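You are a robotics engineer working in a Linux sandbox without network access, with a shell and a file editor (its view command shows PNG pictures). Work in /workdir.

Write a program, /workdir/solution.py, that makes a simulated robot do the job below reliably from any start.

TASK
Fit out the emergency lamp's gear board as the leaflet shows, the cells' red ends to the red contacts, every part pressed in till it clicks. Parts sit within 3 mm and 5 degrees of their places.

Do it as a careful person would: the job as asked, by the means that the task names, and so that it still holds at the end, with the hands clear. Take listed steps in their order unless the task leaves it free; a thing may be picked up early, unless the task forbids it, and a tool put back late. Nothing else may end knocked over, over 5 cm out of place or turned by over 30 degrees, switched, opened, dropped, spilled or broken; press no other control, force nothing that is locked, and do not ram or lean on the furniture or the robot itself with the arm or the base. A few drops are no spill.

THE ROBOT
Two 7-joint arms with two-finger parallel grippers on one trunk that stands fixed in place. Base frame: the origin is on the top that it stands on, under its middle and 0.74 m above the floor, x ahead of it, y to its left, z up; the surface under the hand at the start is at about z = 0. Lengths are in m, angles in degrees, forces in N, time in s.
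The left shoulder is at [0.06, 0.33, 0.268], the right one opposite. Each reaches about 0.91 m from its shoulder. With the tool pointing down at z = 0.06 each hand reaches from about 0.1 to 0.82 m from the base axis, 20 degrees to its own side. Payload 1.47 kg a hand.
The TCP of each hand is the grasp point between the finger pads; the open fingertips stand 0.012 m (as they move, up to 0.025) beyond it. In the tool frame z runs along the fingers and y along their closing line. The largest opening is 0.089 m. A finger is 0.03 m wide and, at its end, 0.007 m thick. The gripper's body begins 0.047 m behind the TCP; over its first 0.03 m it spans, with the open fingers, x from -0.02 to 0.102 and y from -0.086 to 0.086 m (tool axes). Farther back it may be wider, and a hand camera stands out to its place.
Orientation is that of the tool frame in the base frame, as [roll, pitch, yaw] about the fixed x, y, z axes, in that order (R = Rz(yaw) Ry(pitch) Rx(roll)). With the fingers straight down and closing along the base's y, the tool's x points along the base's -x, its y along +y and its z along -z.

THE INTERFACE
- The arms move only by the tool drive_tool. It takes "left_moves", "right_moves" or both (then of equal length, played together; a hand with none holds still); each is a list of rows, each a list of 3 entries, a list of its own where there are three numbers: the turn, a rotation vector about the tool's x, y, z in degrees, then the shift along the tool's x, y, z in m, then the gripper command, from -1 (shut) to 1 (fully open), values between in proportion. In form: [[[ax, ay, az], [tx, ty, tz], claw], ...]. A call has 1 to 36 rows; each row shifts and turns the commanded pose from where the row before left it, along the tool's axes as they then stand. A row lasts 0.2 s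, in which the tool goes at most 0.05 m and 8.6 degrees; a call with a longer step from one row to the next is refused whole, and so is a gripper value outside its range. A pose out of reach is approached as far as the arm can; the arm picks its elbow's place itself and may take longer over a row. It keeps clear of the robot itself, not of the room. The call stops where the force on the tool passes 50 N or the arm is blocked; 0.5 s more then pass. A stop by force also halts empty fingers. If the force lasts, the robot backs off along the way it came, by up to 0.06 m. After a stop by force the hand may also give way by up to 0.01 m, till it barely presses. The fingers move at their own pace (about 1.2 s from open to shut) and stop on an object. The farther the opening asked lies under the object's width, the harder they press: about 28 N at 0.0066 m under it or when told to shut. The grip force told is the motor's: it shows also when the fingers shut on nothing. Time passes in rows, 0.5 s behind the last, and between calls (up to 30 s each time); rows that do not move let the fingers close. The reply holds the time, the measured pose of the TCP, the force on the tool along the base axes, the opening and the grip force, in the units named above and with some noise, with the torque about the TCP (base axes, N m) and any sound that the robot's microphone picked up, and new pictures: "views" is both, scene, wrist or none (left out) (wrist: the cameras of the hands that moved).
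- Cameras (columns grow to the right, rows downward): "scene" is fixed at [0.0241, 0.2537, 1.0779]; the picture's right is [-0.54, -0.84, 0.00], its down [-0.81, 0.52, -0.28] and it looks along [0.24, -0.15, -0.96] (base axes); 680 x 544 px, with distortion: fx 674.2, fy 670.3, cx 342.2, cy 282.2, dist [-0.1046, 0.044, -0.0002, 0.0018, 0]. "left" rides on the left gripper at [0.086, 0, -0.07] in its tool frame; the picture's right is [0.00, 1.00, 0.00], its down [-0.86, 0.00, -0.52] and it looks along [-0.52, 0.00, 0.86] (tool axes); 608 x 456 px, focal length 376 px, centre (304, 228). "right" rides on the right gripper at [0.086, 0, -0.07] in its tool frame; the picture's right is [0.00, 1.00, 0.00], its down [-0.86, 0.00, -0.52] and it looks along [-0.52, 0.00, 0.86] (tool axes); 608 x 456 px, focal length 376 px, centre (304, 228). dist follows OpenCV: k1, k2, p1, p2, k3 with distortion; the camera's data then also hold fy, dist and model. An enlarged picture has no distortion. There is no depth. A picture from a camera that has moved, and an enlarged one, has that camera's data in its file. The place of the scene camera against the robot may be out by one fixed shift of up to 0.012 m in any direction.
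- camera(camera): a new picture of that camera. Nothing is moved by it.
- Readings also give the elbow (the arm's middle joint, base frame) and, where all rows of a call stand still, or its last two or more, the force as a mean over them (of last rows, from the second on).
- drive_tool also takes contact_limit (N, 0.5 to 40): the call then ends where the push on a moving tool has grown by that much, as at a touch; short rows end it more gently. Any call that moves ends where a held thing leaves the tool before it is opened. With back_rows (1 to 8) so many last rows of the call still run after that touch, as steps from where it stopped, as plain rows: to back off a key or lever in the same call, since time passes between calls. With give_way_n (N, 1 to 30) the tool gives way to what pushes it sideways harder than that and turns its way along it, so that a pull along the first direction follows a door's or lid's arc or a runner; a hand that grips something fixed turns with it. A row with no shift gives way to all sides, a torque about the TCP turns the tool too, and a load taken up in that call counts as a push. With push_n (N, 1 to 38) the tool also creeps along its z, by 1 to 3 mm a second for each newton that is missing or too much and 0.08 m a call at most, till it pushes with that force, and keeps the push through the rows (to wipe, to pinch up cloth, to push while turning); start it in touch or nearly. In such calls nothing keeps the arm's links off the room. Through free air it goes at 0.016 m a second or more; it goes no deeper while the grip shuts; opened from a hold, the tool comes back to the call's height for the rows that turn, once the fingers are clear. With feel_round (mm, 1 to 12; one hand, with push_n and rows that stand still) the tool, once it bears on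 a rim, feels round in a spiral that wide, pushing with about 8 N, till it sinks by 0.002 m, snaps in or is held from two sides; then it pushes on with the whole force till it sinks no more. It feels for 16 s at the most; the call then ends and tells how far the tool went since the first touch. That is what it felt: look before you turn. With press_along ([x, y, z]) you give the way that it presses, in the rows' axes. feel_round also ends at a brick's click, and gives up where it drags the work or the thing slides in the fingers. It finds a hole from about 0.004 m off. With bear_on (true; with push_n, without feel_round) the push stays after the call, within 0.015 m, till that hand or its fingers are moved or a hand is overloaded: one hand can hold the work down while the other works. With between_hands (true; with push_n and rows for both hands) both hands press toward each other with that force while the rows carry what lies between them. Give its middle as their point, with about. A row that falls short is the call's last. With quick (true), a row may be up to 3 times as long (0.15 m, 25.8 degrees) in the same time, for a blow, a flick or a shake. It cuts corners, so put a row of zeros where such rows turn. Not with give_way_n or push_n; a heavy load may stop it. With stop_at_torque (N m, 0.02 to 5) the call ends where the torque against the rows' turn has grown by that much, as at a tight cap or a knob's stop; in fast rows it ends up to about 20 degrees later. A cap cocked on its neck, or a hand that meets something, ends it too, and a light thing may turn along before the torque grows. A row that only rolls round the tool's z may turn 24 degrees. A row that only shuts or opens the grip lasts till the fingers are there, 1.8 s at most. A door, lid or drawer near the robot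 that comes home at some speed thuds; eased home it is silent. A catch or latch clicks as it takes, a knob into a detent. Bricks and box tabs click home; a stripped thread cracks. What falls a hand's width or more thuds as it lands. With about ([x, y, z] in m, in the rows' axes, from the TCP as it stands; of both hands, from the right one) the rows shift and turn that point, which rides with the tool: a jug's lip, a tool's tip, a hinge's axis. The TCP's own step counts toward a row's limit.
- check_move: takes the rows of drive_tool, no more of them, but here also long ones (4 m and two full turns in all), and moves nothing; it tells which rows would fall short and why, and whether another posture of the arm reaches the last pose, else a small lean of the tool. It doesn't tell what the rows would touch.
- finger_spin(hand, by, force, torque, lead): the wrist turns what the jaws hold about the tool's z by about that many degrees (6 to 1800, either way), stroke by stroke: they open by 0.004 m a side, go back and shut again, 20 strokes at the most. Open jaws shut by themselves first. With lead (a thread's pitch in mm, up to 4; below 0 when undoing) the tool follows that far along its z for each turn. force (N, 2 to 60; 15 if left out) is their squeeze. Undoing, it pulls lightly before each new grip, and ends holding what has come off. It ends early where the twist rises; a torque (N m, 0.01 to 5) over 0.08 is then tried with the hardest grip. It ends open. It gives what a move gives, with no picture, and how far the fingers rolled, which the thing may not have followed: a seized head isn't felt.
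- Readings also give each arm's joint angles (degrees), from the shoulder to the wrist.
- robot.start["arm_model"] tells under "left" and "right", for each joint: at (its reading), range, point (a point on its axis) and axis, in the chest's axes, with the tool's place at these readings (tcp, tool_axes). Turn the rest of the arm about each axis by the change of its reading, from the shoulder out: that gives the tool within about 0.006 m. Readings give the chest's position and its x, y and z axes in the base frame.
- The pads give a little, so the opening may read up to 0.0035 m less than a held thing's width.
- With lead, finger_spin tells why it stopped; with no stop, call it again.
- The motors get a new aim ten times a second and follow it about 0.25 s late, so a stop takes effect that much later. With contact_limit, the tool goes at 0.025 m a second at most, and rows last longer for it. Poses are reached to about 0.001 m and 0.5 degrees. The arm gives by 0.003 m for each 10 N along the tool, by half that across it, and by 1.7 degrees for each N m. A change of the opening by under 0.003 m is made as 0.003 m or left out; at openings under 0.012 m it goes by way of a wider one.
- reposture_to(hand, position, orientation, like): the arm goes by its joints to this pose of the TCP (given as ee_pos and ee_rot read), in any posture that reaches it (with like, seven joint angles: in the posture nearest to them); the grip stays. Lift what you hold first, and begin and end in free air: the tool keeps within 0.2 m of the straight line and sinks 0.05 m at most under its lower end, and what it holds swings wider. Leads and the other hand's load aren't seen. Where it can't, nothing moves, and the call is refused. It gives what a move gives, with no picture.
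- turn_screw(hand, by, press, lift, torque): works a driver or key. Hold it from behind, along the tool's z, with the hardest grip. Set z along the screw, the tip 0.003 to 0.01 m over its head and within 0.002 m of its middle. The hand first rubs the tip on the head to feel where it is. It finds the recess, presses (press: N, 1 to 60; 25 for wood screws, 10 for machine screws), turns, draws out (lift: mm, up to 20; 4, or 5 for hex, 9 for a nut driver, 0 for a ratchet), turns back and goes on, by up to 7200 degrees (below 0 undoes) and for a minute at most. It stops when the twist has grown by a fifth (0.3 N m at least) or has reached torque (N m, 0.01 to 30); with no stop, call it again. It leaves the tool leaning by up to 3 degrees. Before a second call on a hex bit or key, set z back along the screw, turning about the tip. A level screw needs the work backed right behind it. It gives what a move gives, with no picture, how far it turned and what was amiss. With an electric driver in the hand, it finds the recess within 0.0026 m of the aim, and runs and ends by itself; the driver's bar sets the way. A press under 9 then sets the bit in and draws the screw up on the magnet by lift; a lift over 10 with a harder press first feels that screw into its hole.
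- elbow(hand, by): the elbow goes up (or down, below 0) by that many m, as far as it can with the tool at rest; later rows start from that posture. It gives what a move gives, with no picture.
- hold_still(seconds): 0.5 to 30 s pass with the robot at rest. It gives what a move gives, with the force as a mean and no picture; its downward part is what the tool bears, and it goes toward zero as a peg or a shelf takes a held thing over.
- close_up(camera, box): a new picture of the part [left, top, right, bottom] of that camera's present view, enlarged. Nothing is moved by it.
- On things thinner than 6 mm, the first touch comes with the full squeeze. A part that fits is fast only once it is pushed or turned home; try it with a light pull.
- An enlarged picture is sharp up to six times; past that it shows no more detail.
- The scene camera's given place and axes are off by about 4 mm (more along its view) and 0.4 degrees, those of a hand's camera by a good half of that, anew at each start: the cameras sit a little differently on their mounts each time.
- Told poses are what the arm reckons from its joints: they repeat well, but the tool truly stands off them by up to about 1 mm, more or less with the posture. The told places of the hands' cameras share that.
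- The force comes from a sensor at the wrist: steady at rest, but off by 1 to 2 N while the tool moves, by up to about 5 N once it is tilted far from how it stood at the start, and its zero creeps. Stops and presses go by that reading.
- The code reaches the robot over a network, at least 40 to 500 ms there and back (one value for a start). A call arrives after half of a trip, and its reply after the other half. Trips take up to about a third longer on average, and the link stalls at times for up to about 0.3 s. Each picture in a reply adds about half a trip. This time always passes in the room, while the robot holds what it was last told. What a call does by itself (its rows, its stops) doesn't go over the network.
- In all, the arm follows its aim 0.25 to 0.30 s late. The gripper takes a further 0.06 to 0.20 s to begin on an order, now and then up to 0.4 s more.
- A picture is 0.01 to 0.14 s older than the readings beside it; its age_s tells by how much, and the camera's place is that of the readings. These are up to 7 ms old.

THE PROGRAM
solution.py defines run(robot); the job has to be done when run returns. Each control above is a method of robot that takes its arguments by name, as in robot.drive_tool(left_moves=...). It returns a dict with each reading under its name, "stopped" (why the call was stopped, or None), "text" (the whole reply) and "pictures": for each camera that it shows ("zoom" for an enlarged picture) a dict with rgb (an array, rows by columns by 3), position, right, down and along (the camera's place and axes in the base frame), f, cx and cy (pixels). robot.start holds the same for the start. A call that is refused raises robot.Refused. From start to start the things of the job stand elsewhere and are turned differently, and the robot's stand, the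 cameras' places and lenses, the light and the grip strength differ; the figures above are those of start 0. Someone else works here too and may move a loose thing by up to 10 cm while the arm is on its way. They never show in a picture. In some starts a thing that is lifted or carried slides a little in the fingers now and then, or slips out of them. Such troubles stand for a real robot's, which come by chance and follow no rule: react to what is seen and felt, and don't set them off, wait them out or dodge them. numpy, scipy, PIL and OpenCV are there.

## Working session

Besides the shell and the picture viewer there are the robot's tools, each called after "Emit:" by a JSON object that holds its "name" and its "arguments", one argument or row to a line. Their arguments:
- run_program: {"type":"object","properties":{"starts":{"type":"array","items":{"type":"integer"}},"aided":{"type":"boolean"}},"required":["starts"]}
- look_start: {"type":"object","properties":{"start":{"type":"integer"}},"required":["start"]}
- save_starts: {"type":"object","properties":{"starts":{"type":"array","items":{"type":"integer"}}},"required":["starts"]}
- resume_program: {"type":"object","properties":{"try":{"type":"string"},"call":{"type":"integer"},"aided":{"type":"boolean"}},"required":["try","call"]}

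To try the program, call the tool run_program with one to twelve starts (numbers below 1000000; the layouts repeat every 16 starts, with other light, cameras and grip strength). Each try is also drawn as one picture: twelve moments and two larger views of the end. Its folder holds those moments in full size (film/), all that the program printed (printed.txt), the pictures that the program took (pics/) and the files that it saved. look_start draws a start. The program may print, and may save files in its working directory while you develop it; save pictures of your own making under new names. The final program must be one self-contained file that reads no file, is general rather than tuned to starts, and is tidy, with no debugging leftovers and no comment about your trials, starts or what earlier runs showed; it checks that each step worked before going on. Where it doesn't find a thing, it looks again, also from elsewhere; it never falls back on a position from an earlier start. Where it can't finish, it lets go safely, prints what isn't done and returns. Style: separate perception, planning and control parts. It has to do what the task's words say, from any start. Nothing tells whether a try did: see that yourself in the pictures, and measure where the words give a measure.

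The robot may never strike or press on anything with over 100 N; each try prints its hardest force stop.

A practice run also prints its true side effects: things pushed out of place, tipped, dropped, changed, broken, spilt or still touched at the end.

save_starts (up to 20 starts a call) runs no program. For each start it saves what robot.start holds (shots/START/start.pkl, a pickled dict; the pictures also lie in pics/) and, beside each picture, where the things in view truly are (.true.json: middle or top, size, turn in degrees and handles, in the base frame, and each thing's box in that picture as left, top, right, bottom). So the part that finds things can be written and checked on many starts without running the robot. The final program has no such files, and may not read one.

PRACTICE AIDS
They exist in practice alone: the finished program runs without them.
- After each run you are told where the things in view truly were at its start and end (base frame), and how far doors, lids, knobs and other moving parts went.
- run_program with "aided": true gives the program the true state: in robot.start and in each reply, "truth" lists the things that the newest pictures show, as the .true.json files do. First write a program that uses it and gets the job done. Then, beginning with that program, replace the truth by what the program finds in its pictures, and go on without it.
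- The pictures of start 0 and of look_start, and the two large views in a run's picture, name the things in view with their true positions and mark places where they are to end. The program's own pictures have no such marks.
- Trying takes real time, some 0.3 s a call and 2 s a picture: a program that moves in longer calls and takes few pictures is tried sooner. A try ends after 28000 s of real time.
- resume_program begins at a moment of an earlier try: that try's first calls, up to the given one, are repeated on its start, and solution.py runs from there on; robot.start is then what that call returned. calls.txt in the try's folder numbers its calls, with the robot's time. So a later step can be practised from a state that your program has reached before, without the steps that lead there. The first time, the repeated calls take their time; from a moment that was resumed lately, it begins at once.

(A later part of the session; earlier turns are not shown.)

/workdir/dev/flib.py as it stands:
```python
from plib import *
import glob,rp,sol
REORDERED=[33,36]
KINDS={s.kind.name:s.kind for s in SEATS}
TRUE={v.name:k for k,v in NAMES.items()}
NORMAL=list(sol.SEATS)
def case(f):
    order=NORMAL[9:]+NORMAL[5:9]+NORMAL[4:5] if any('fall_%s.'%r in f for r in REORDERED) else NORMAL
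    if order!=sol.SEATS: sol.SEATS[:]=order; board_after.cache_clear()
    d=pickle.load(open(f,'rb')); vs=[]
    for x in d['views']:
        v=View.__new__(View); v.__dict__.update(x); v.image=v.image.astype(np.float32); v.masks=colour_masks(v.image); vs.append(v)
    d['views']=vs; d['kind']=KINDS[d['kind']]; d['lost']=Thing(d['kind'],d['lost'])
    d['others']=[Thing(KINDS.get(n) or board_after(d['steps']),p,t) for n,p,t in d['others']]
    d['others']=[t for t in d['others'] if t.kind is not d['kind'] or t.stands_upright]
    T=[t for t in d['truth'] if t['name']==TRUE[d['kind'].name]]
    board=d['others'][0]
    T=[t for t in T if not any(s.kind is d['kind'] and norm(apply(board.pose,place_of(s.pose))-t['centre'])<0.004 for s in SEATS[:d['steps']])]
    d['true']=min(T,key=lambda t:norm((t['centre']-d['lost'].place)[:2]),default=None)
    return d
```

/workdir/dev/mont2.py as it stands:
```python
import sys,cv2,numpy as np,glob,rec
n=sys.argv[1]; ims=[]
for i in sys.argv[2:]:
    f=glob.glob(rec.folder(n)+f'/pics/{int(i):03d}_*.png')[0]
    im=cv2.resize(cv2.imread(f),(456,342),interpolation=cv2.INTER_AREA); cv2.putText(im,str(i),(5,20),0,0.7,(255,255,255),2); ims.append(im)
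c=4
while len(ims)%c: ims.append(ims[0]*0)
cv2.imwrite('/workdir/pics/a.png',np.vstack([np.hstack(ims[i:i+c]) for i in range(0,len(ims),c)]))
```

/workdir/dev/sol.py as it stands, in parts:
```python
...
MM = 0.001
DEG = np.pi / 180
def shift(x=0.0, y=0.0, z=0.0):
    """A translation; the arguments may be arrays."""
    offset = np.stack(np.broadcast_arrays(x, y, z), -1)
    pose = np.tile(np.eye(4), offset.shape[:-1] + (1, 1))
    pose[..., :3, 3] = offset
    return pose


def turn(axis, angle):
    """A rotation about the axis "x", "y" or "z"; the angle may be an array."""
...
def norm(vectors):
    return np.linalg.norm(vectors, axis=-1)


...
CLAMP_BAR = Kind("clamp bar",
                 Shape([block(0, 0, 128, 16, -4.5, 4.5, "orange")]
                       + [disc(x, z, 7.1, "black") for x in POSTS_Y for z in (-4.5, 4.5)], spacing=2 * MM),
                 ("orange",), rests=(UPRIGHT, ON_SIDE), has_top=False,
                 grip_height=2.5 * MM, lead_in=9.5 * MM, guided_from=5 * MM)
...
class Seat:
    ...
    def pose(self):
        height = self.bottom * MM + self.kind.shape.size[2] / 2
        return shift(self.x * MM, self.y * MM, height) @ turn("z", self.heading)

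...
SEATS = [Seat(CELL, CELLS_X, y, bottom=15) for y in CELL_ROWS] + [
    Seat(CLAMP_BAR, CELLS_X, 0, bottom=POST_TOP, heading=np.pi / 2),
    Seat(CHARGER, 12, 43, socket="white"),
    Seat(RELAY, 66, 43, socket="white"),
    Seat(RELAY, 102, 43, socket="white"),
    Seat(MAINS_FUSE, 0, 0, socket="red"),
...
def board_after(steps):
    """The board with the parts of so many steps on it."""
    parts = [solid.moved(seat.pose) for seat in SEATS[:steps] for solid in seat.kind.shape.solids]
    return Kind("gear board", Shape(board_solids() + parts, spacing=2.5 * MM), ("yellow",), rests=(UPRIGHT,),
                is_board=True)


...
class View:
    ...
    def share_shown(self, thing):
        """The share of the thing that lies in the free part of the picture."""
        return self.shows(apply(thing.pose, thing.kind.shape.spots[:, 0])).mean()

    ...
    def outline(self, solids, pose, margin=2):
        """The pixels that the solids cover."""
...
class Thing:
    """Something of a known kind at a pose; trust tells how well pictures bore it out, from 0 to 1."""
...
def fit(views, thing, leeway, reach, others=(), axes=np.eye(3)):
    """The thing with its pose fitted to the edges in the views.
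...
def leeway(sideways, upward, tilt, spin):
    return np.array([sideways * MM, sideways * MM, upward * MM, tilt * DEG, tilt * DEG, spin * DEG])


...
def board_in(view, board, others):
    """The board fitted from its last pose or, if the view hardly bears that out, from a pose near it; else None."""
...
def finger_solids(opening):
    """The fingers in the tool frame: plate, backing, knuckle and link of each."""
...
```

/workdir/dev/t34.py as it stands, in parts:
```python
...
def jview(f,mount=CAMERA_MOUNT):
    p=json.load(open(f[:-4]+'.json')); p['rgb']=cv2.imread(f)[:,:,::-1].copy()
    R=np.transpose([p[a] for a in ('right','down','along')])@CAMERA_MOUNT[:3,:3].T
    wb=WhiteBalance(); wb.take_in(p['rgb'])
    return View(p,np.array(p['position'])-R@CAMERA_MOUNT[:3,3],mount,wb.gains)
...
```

```bash
cd /workdir/dev; cat > _m.py <<'E'
import numpy as np
# board; charger; relay x2; mains; battery; narrow; medium; wide; cells x3; bar; cap   (x y z in mm, turn)
D={
112:"282 155 22 -32;315 185 26 -32;361 156 26 -32;391 137 26 -33;282 155 23 -32;324 129 23 -32;341 67 22 -32;261 118 22 -32;302 92 22 -32;219 195 25 -32;235 222 24 -32;202 169 24 -33;219 195 38 148;364 104 24 116",
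113:"159 105 22 86;117 119 26 -94;121 173 26 86;123 209 26 86;159 105 23 -94;163 155 23 -94;209 199 22 86;202 104 22 -94;206 153 22 -94;155 30 24 86;185 28 24 86;124 32 24 86;155 30 38 86;166 201 25 -149",
114:"214 65 22 135;175 43 26 -45;137 81 26 -45;111 106 26 -45;214 65 23 -45;178 100 23 -45;175 164 22 -45;242 97 22 -45;208 131 22 -45;267 12 24 135;245 -10 24 135;289 34 24 136;267 12 38 -45;145 133 24 -11",
115:"277 -70 22 116;233 -78 26 -64;193 2 26 -64;209 -30 26 -64;277 -70 23 -64;255 -25 23 116;272 36 22 117;314 -49 22 -64;293 -5 22 -64;338 -123 24 116;310 -137 24 116;282 -151 25 116;310 -137 38 -64;234 17 24 121",
116:"341 61 22 -89;384 50 26 -89;385 -4 26 -89;386 -40 26 -89;341 61 23 -89;342 11 23 -89;300 -37 22 -89;298 58 22 -89;299 9 22 -89;308 135 24 -89;370 136 24 -89;339 136 24 -89;339 136 38 -89;343 -36 24 10",
117:"258 -61 22 82;217 -43 26 82;225 10 26 -98;230 46 26 82;258 -61 23 -98;265 -12 23 82;315 29 22 82;301 -65 22 -98;308 -17 22 -98;216 -131 24 82;247 -135 24 81;278 -140 24 82;247 -135 38 -98;272 35 24 167",
118:"327 125 22 -100;367 106 26 -100;351 17 26 -101;357 52 26 -100;327 125 23 -101;318 76 23 -101;267 37 22 79;284 131 22 -100;275 83 22 -100;340 199 24 -100;310 204 24 -100;371 193 25 -101;340 199 38 80;309 30 24 51",
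119:"337 -28 22 -10;356 13 26 -10;410 3 26 -10;445 -3 26 -10;337 -28 23 -10;386 -36 23 -10;425 -87 22 -10;332 -70 22 -10;380 -79 22 -10;258 -45 24 -10;269 16 24 -10;263 -15 24 -11;263 -15 38 -10;433 -44 24 102",
120:"276 41 22 -106;314 17 26 -106;299 -35 26 -107;289 -69 26 -106;276 41 23 -106;262 -8 23 -106;208 -41 22 -107;234 51 22 -106;221 3 22 -106;297 113 25 -106;267 121 25 -106;327 104 25 -106;297 113 38 74;249 -52 25 15",
121:"209 81 22 -172;203 36 26 8;149 29 26 -172;114 24 26 -172;209 81 23 8;159 74 23 -172;107 110 22 -172;;152 116 22 8;287 60 25 -172;;;283 91 38 8;113 67 24 172",
122:"203 -6 22 96;159 1 26 -84;150 91 26 -84;153 55 26 -84;203 -6 23 -84;198 43 23 -84;236 94 22 -84;245 0 22 -84;240 49 22 -84;179 -84 24 96;210 -81 24 96;241 -78 24 96;210 -81 38 -84;193 90 24 -85",
123:"172 -81 22 94;128 -72 26 94;124 -18 26 94;122 18 26 94;172 -81 23 -86;168 -31 23 -86;208 19 22 94;215 -76 22 94;211 -27 22 -86;177 -155 25 94;208 -153 24 94;146 -158 25 94;177 -155 38 -86;165 16 24 134"}
cells=[(-75,y,24.2) for y in (31,0,-31)]; relays=[(66,43,26),(102,43,26)]
S=[[(12,43,26)],relays,relays,[(0,0,22.5)],[(50,0,22.5)],[(97,-43,22)],[(2,-43,22)],[(51,-43,22)],cells,cells,cells,[(-75,0,38.3)],[(97,0,24)]]
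for k,s in D.items():
    b,*P=[np.array(x.split(),float) for x in s.split(';')]; a=np.radians(b[3]); R=np.array([[np.cos(a),np.sin(a)],[-np.sin(a),np.cos(a)]])
    e=[];t=[]
    for i,(p,c) in enumerate(zip(P,S)):
        if not len(p): continue
        q=np.r_[R@(p[:2]-b[:2]),p[2]]; e.append(min(np.linalg.norm(q-x) for x in c))
        m=360 if c is cells else 180
        if i<12: t.append(abs((p[3]-b[3]+m/2)%m-m/2))
    print(k,len(e),'parts; worst offset %.1f mm, worst turn %.0f deg'%(max(e),max(t)))
E
python _m.py; ls ../runs/047_start121/pics | grep png | tail -8; for s in 112 113 114 115 116 117 118 119 120 121 122 123; do grep -i "hardest\|force" ../runs/047_start$s/printed.txt; done
```

```text
112 13 parts; worst offset 1.0 mm, worst turn 1 deg
113 13 parts; worst offset 1.3 mm, worst turn 0 deg
114 13 parts; worst offset 1.0 mm, worst turn 1 deg
115 13 parts; worst offset 1.1 mm, worst turn 1 deg
116 13 parts; worst offset 0.9 mm, worst turn 0 deg
117 13 parts; worst offset 0.9 mm, worst turn 1 deg
118 13 parts; worst offset 1.3 mm, worst turn 1 deg
119 13 parts; worst offset 1.0 mm, worst turn 1 deg
120 13 parts; worst offset 1.1 mm, worst turn 1 deg
121 10 parts; worst offset 1.2 mm, worst turn 0 deg
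122 13 parts; worst offset 1.0 mm, worst turn 0 deg
123 13 parts; worst offset 1.2 mm, worst turn 0 deg
475_right.png
485_right.png
490_right.png
494_zoom.png
500_right.png
503_zoom.png
510_right.png
520_right.png
```

View /workdir/runs/047_start121/film.png

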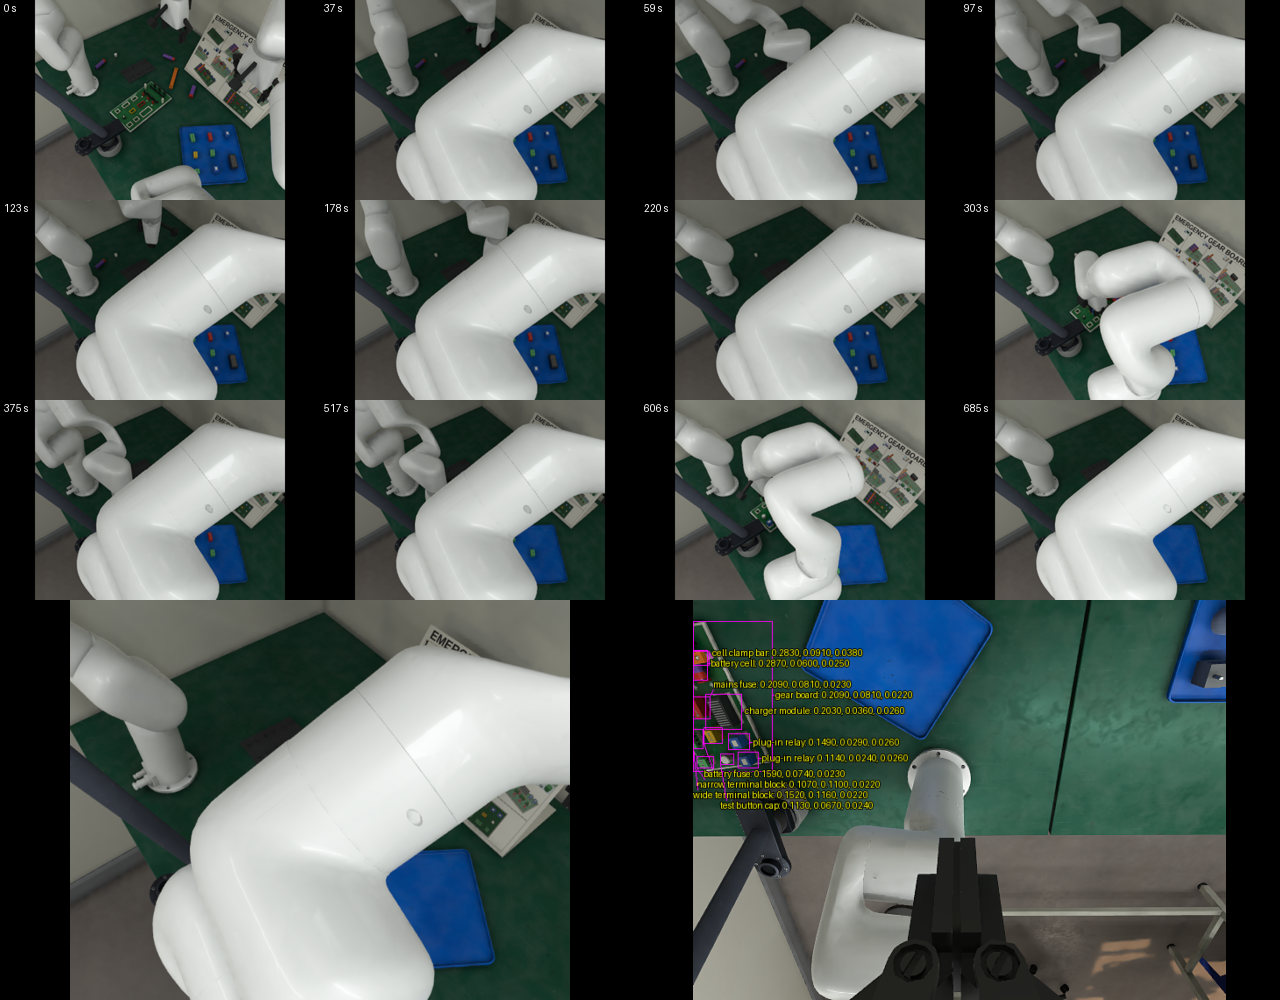

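```bash
cd /workdir/dev; cat > _t.py <<'E'
from t34 import *
import re
B={112:(282,155,-32),113:(159,105,86),114:(214,65,135),115:(277,-70,116),116:(341,61,-89),117:(258,-61,82),118:(327,125,-100),119:(337,-28,-10),120:(276,41,-106),121:(209,81,-172),122:(203,-6,96),123:(172,-81,94)}
tiles=[]
for k,(x,y,a) in B.items():
    fs=sorted([f for f in glob.glob(f'/workdir/runs/047_start{k}/pics/*.png') if 'zoom' not in f and 'scene' not in f],key=lambda f:int(f.split('/')[-1].split('_')[0]))[-16:]
    b=Thing(board_after(13),shift(x*MM,y*MM)@turn('z',a*DEG))
    vs=[(jview(f),f) for f in fs]
    for v,f in vs: v.free&=~v.outline(finger_solids(0.02),v.tool,5)
    i=max(range(len(vs)),key=lambda i:vs[i][0].share_shown(b)+0.012*i); v,f=vs[i]
    im=cv2.resize(cv2.imread(f),(456,342),interpolation=cv2.INTER_AREA); cv2.putText(im,f"{k} ({len(vs)-1-i} from last)",(5,20),0,0.7,(255,255,255),2); tiles.append(im)
    if k==121:
        for v,f in vs[-9:]:
            bb=board_in(v,b,[])
            if not bb: continue
            out=[]
            for s in (SEATS[0],SEATS[1],SEATS[2],SEATS[10]):
                t=Thing(s.kind,bb.pose@s.pose)
                if v.share_shown(t)<0.9: continue
                oth=[Thing(CLAMP_BAR,bb.pose@SEATS[3].pose),Thing(board_after(0),bb.pose)]
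                seen=fit([v],t,leeway(2,1,1,2),3*MM,oth); out.append((s.kind.name[:6],s.y,((seen.place-t.place)*1000).round(1).tolist(),round(float(seen.trust),2)))
            print(f[-14:],out)
cv2.imwrite('../pics/a.png',np.vstack([np.hstack(tiles[i:i+4]) for i in (0,4,8)]))
E
python _t.py
```

```text
/452_right.png [('medium', -43, [0.1, 0.1, -0.2], 0.96)]
/465_right.png [('medium', -43, [-1.1, 0.8, -0.2], 0.15)]
/475_right.png [('medium', -43, [0.0, 0.0, 0.0], 0.0)]
/485_right.png [('medium', -43, [-0.6, 3.3, -0.1], 0.06)]
/500_right.png []
/510_right.png []
/520_right.png []
```

View /workdir/pics/a.png

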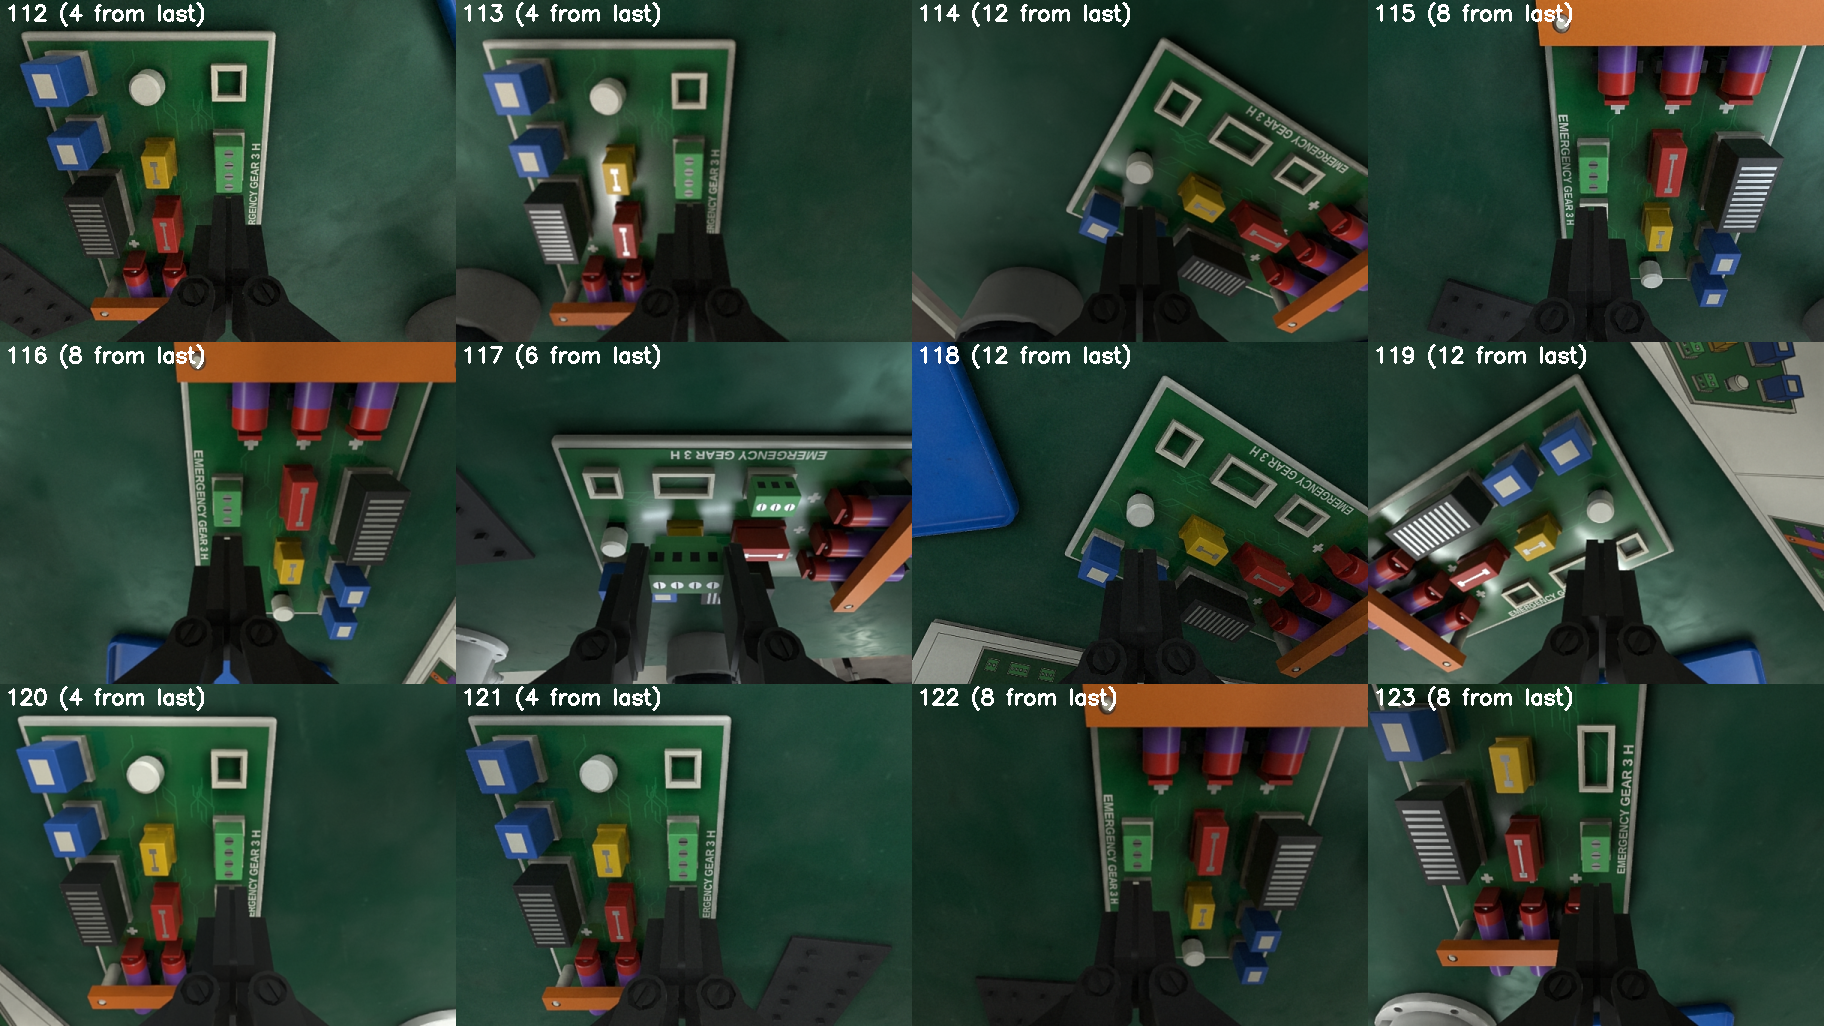

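```bash
cd /workdir/dev; cat > _t.py <<'E'
from t34 import *
fs=sorted([f for f in glob.glob('/workdir/runs/047_start121/pics/*.png') if 'zoom' not in f and 'scene' not in f],key=lambda f:int(f.split('/')[-1].split('_')[0]))
pose=shift(0.209,0.081)@turn('z',-172*DEG); good=[]
for f in fs:
    n=int(f.split('/')[-1].split('_')[0])
    if n<130: continue
    v=jview(f); v.free&=~v.outline(finger_solids(0.0),v.tool,5)
    bb=Thing(board_after(3 if n<200 else 4),pose)
    if v.share_shown(bb)<0.3: continue
    bb=board_in(v,bb,[])
    if not bb: continue
    out=[]
    for s in SEATS[:3]:
        t=Thing(s.kind,bb.pose@s.pose)
        if v.share_shown(t)<0.9: continue
        seen=fit([v],t,leeway(2,1,1,2),3*MM,[Thing(board_after(0),bb.pose)]+([Thing(CLAMP_BAR,bb.pose@SEATS[3].pose)] if n>=200 else []))
        out.append((s.y,((seen.place-t.place)*1000).round(1).tolist(),round(float(seen.trust),2)))
    if len(out)==3: print(f[-14:],out); good.append(n)
print(good)
E
python _t.py; python mont2.py 47.121 452 465 475 485 500 510 520 | cat
```

```text
/182_right.png [(31, [0.1, -0.1, 0.4], 0.81), (-31, [-0.0, -0.0, 0.0], 0.81), (0, [0.0, 0.0, 0.0], 0.8)]
/187_right.png [(31, [0.1, -0.0, 0.6], 0.78), (-31, [-0.2, -0.0, 0.3], 0.78), (0, [-0.1, -0.0, 0.2], 0.78)]
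[182, 187]
```

View /workdir/pics/a.png

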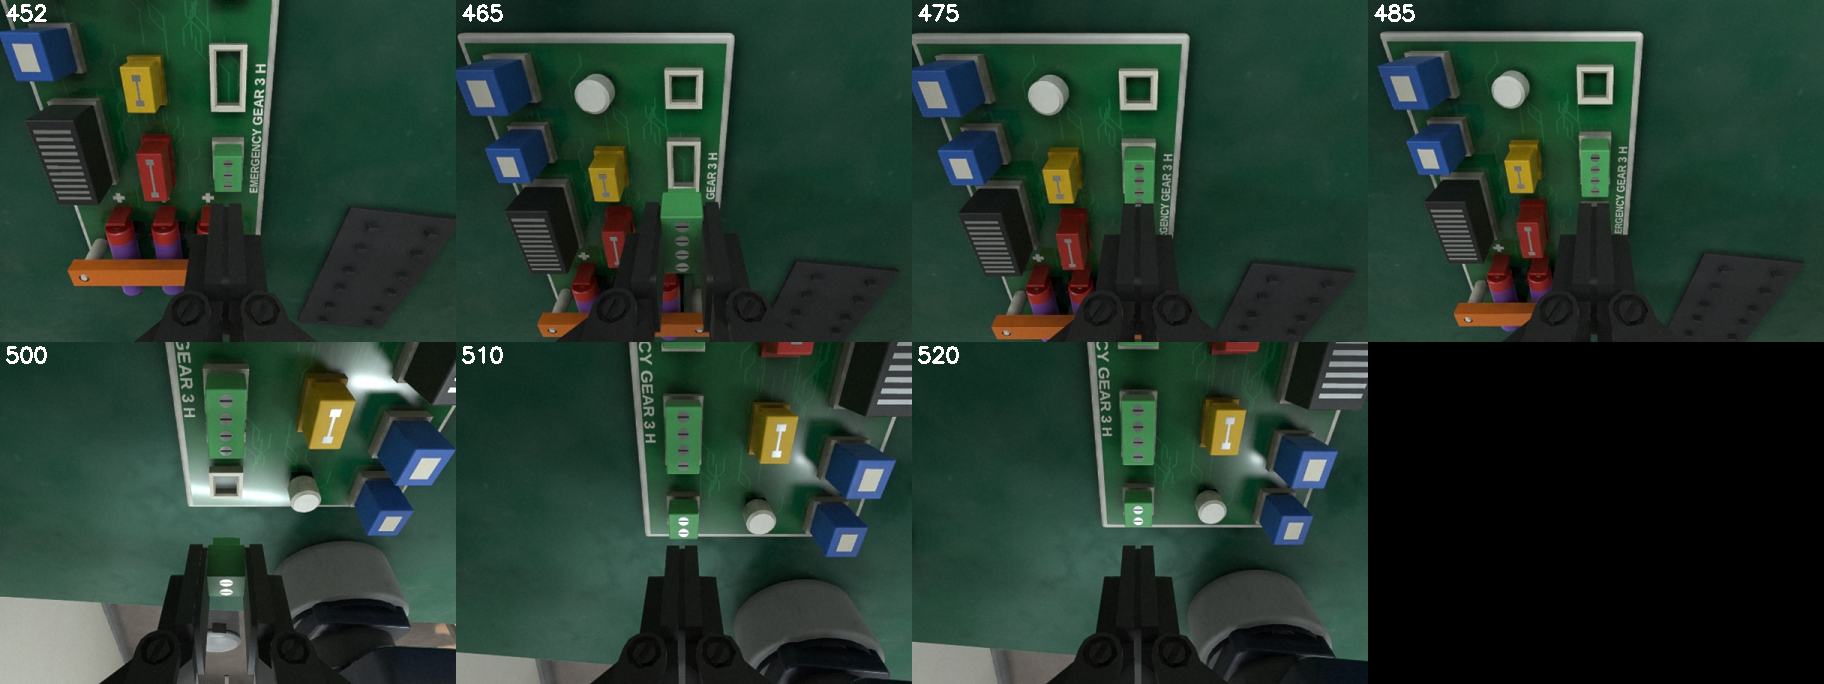

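```bash
cd /workdir; cmp solution.py dev/final_047.py && echo same; sed -n 1,45p solution.py; grep -n -i "open(\|truth\|pickle\|debug\|trial\|start [0-9]\|earlier run\|TODO\|note(\|imwrite\|sleep" solution.py; grep -n "^# [A-Z]" solution.py | head -40; grep -n "print(" solution.py
```

```text
same
"""Fits out the emergency lamp's gear board with two arms and their hand cameras.

The file has these parts: geometry helpers, the product as the leaflet shows it,
perception, planning, control, and the job that ties them together.
Lengths are in metres and angles in radians; a pose is a 4 x 4 matrix.
"""
import itertools
from dataclasses import dataclass, field, replace
from functools import lru_cache

import cv2
import numpy as np
from scipy import ndimage
from scipy.linalg import block_diag
from scipy.optimize import least_squares
from scipy.sparse.csgraph import dijkstra
from scipy.spatial import ConvexHull
from scipy.spatial.distance import cdist
from scipy.spatial.transform import Rotation

# =============================================================================
# Geometry
# =============================================================================

MM = 0.001
DEG = np.pi / 180


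def shift(x=0.0, y=0.0, z=0.0):
    """A translation; the arguments may be arrays."""
    offset = np.stack(np.broadcast_arrays(x, y, z), -1)
    pose = np.tile(np.eye(4), offset.shape[:-1] + (1, 1))
    pose[..., :3, 3] = offset
    return pose


def turn(axis, angle):
    """A rotation about the axis "x", "y" or "z"; the angle may be an array."""
    i, j = {"x": (1, 2), "y": (2, 0), "z": (0, 1)}[axis]
    pose = np.tile(np.eye(4), np.shape(angle) + (1, 1))
    pose[..., i, i] = pose[..., j, j] = np.cos(angle)
    pose[..., j, i] = np.sin(angle)
    pose[..., i, j] = -np.sin(angle)
    return pose

1024:            trials = poses[:, None] @ nudges
1025:            scores = self._support(trials.reshape(-1, 4, 4)).reshape(len(poses), -1)
1026:            poses = trials[np.arange(len(poses)), scores.argmax(1)]
22:# Geometry
197:# The product: the parts, the board, and the leaflet's steps
205:# How far a drop in brightness, besides a change of tint, tells that a piece of this colour ends.
209:# Measures of the product, in millimetres.
345:# The leaflet's steps in their order. A cell's red end is its +x end, and so it meets the red contact.
389:# The leaflet leans back on its prop; its frame lies at the middle of its front edge.
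396:# Perception: pictures, fitting shapes to them, and finding things
908:# Perception: a fallen part, which may lie anyhow
1047:# Perception: what is known of the bench
1058:# Until the leaflet has been seen, all the room in which it may stand is kept clear.
1261:# Planning: the arms, the room, and the ways through it
1270:# Capsules round the right arm's links as (link, one end, other end, radius); link 7 is the tool.
1882:# Control: moving an arm, feeling, and taking pictures
2082:# The job
2093:# A picture that shows too little to be worked out is met like any other setback.
2121:                print("Not done:", ", ".join(left.kind.name for left in SEATS[number - 1:]))
2123:            print(f"{number}. The {seat.kind.name} is home.")
2134:                print(f"Setback in withdrawing: {setback}.")
2151:                print(f"Setback with the {seat.kind.name}: {setback}.")
```

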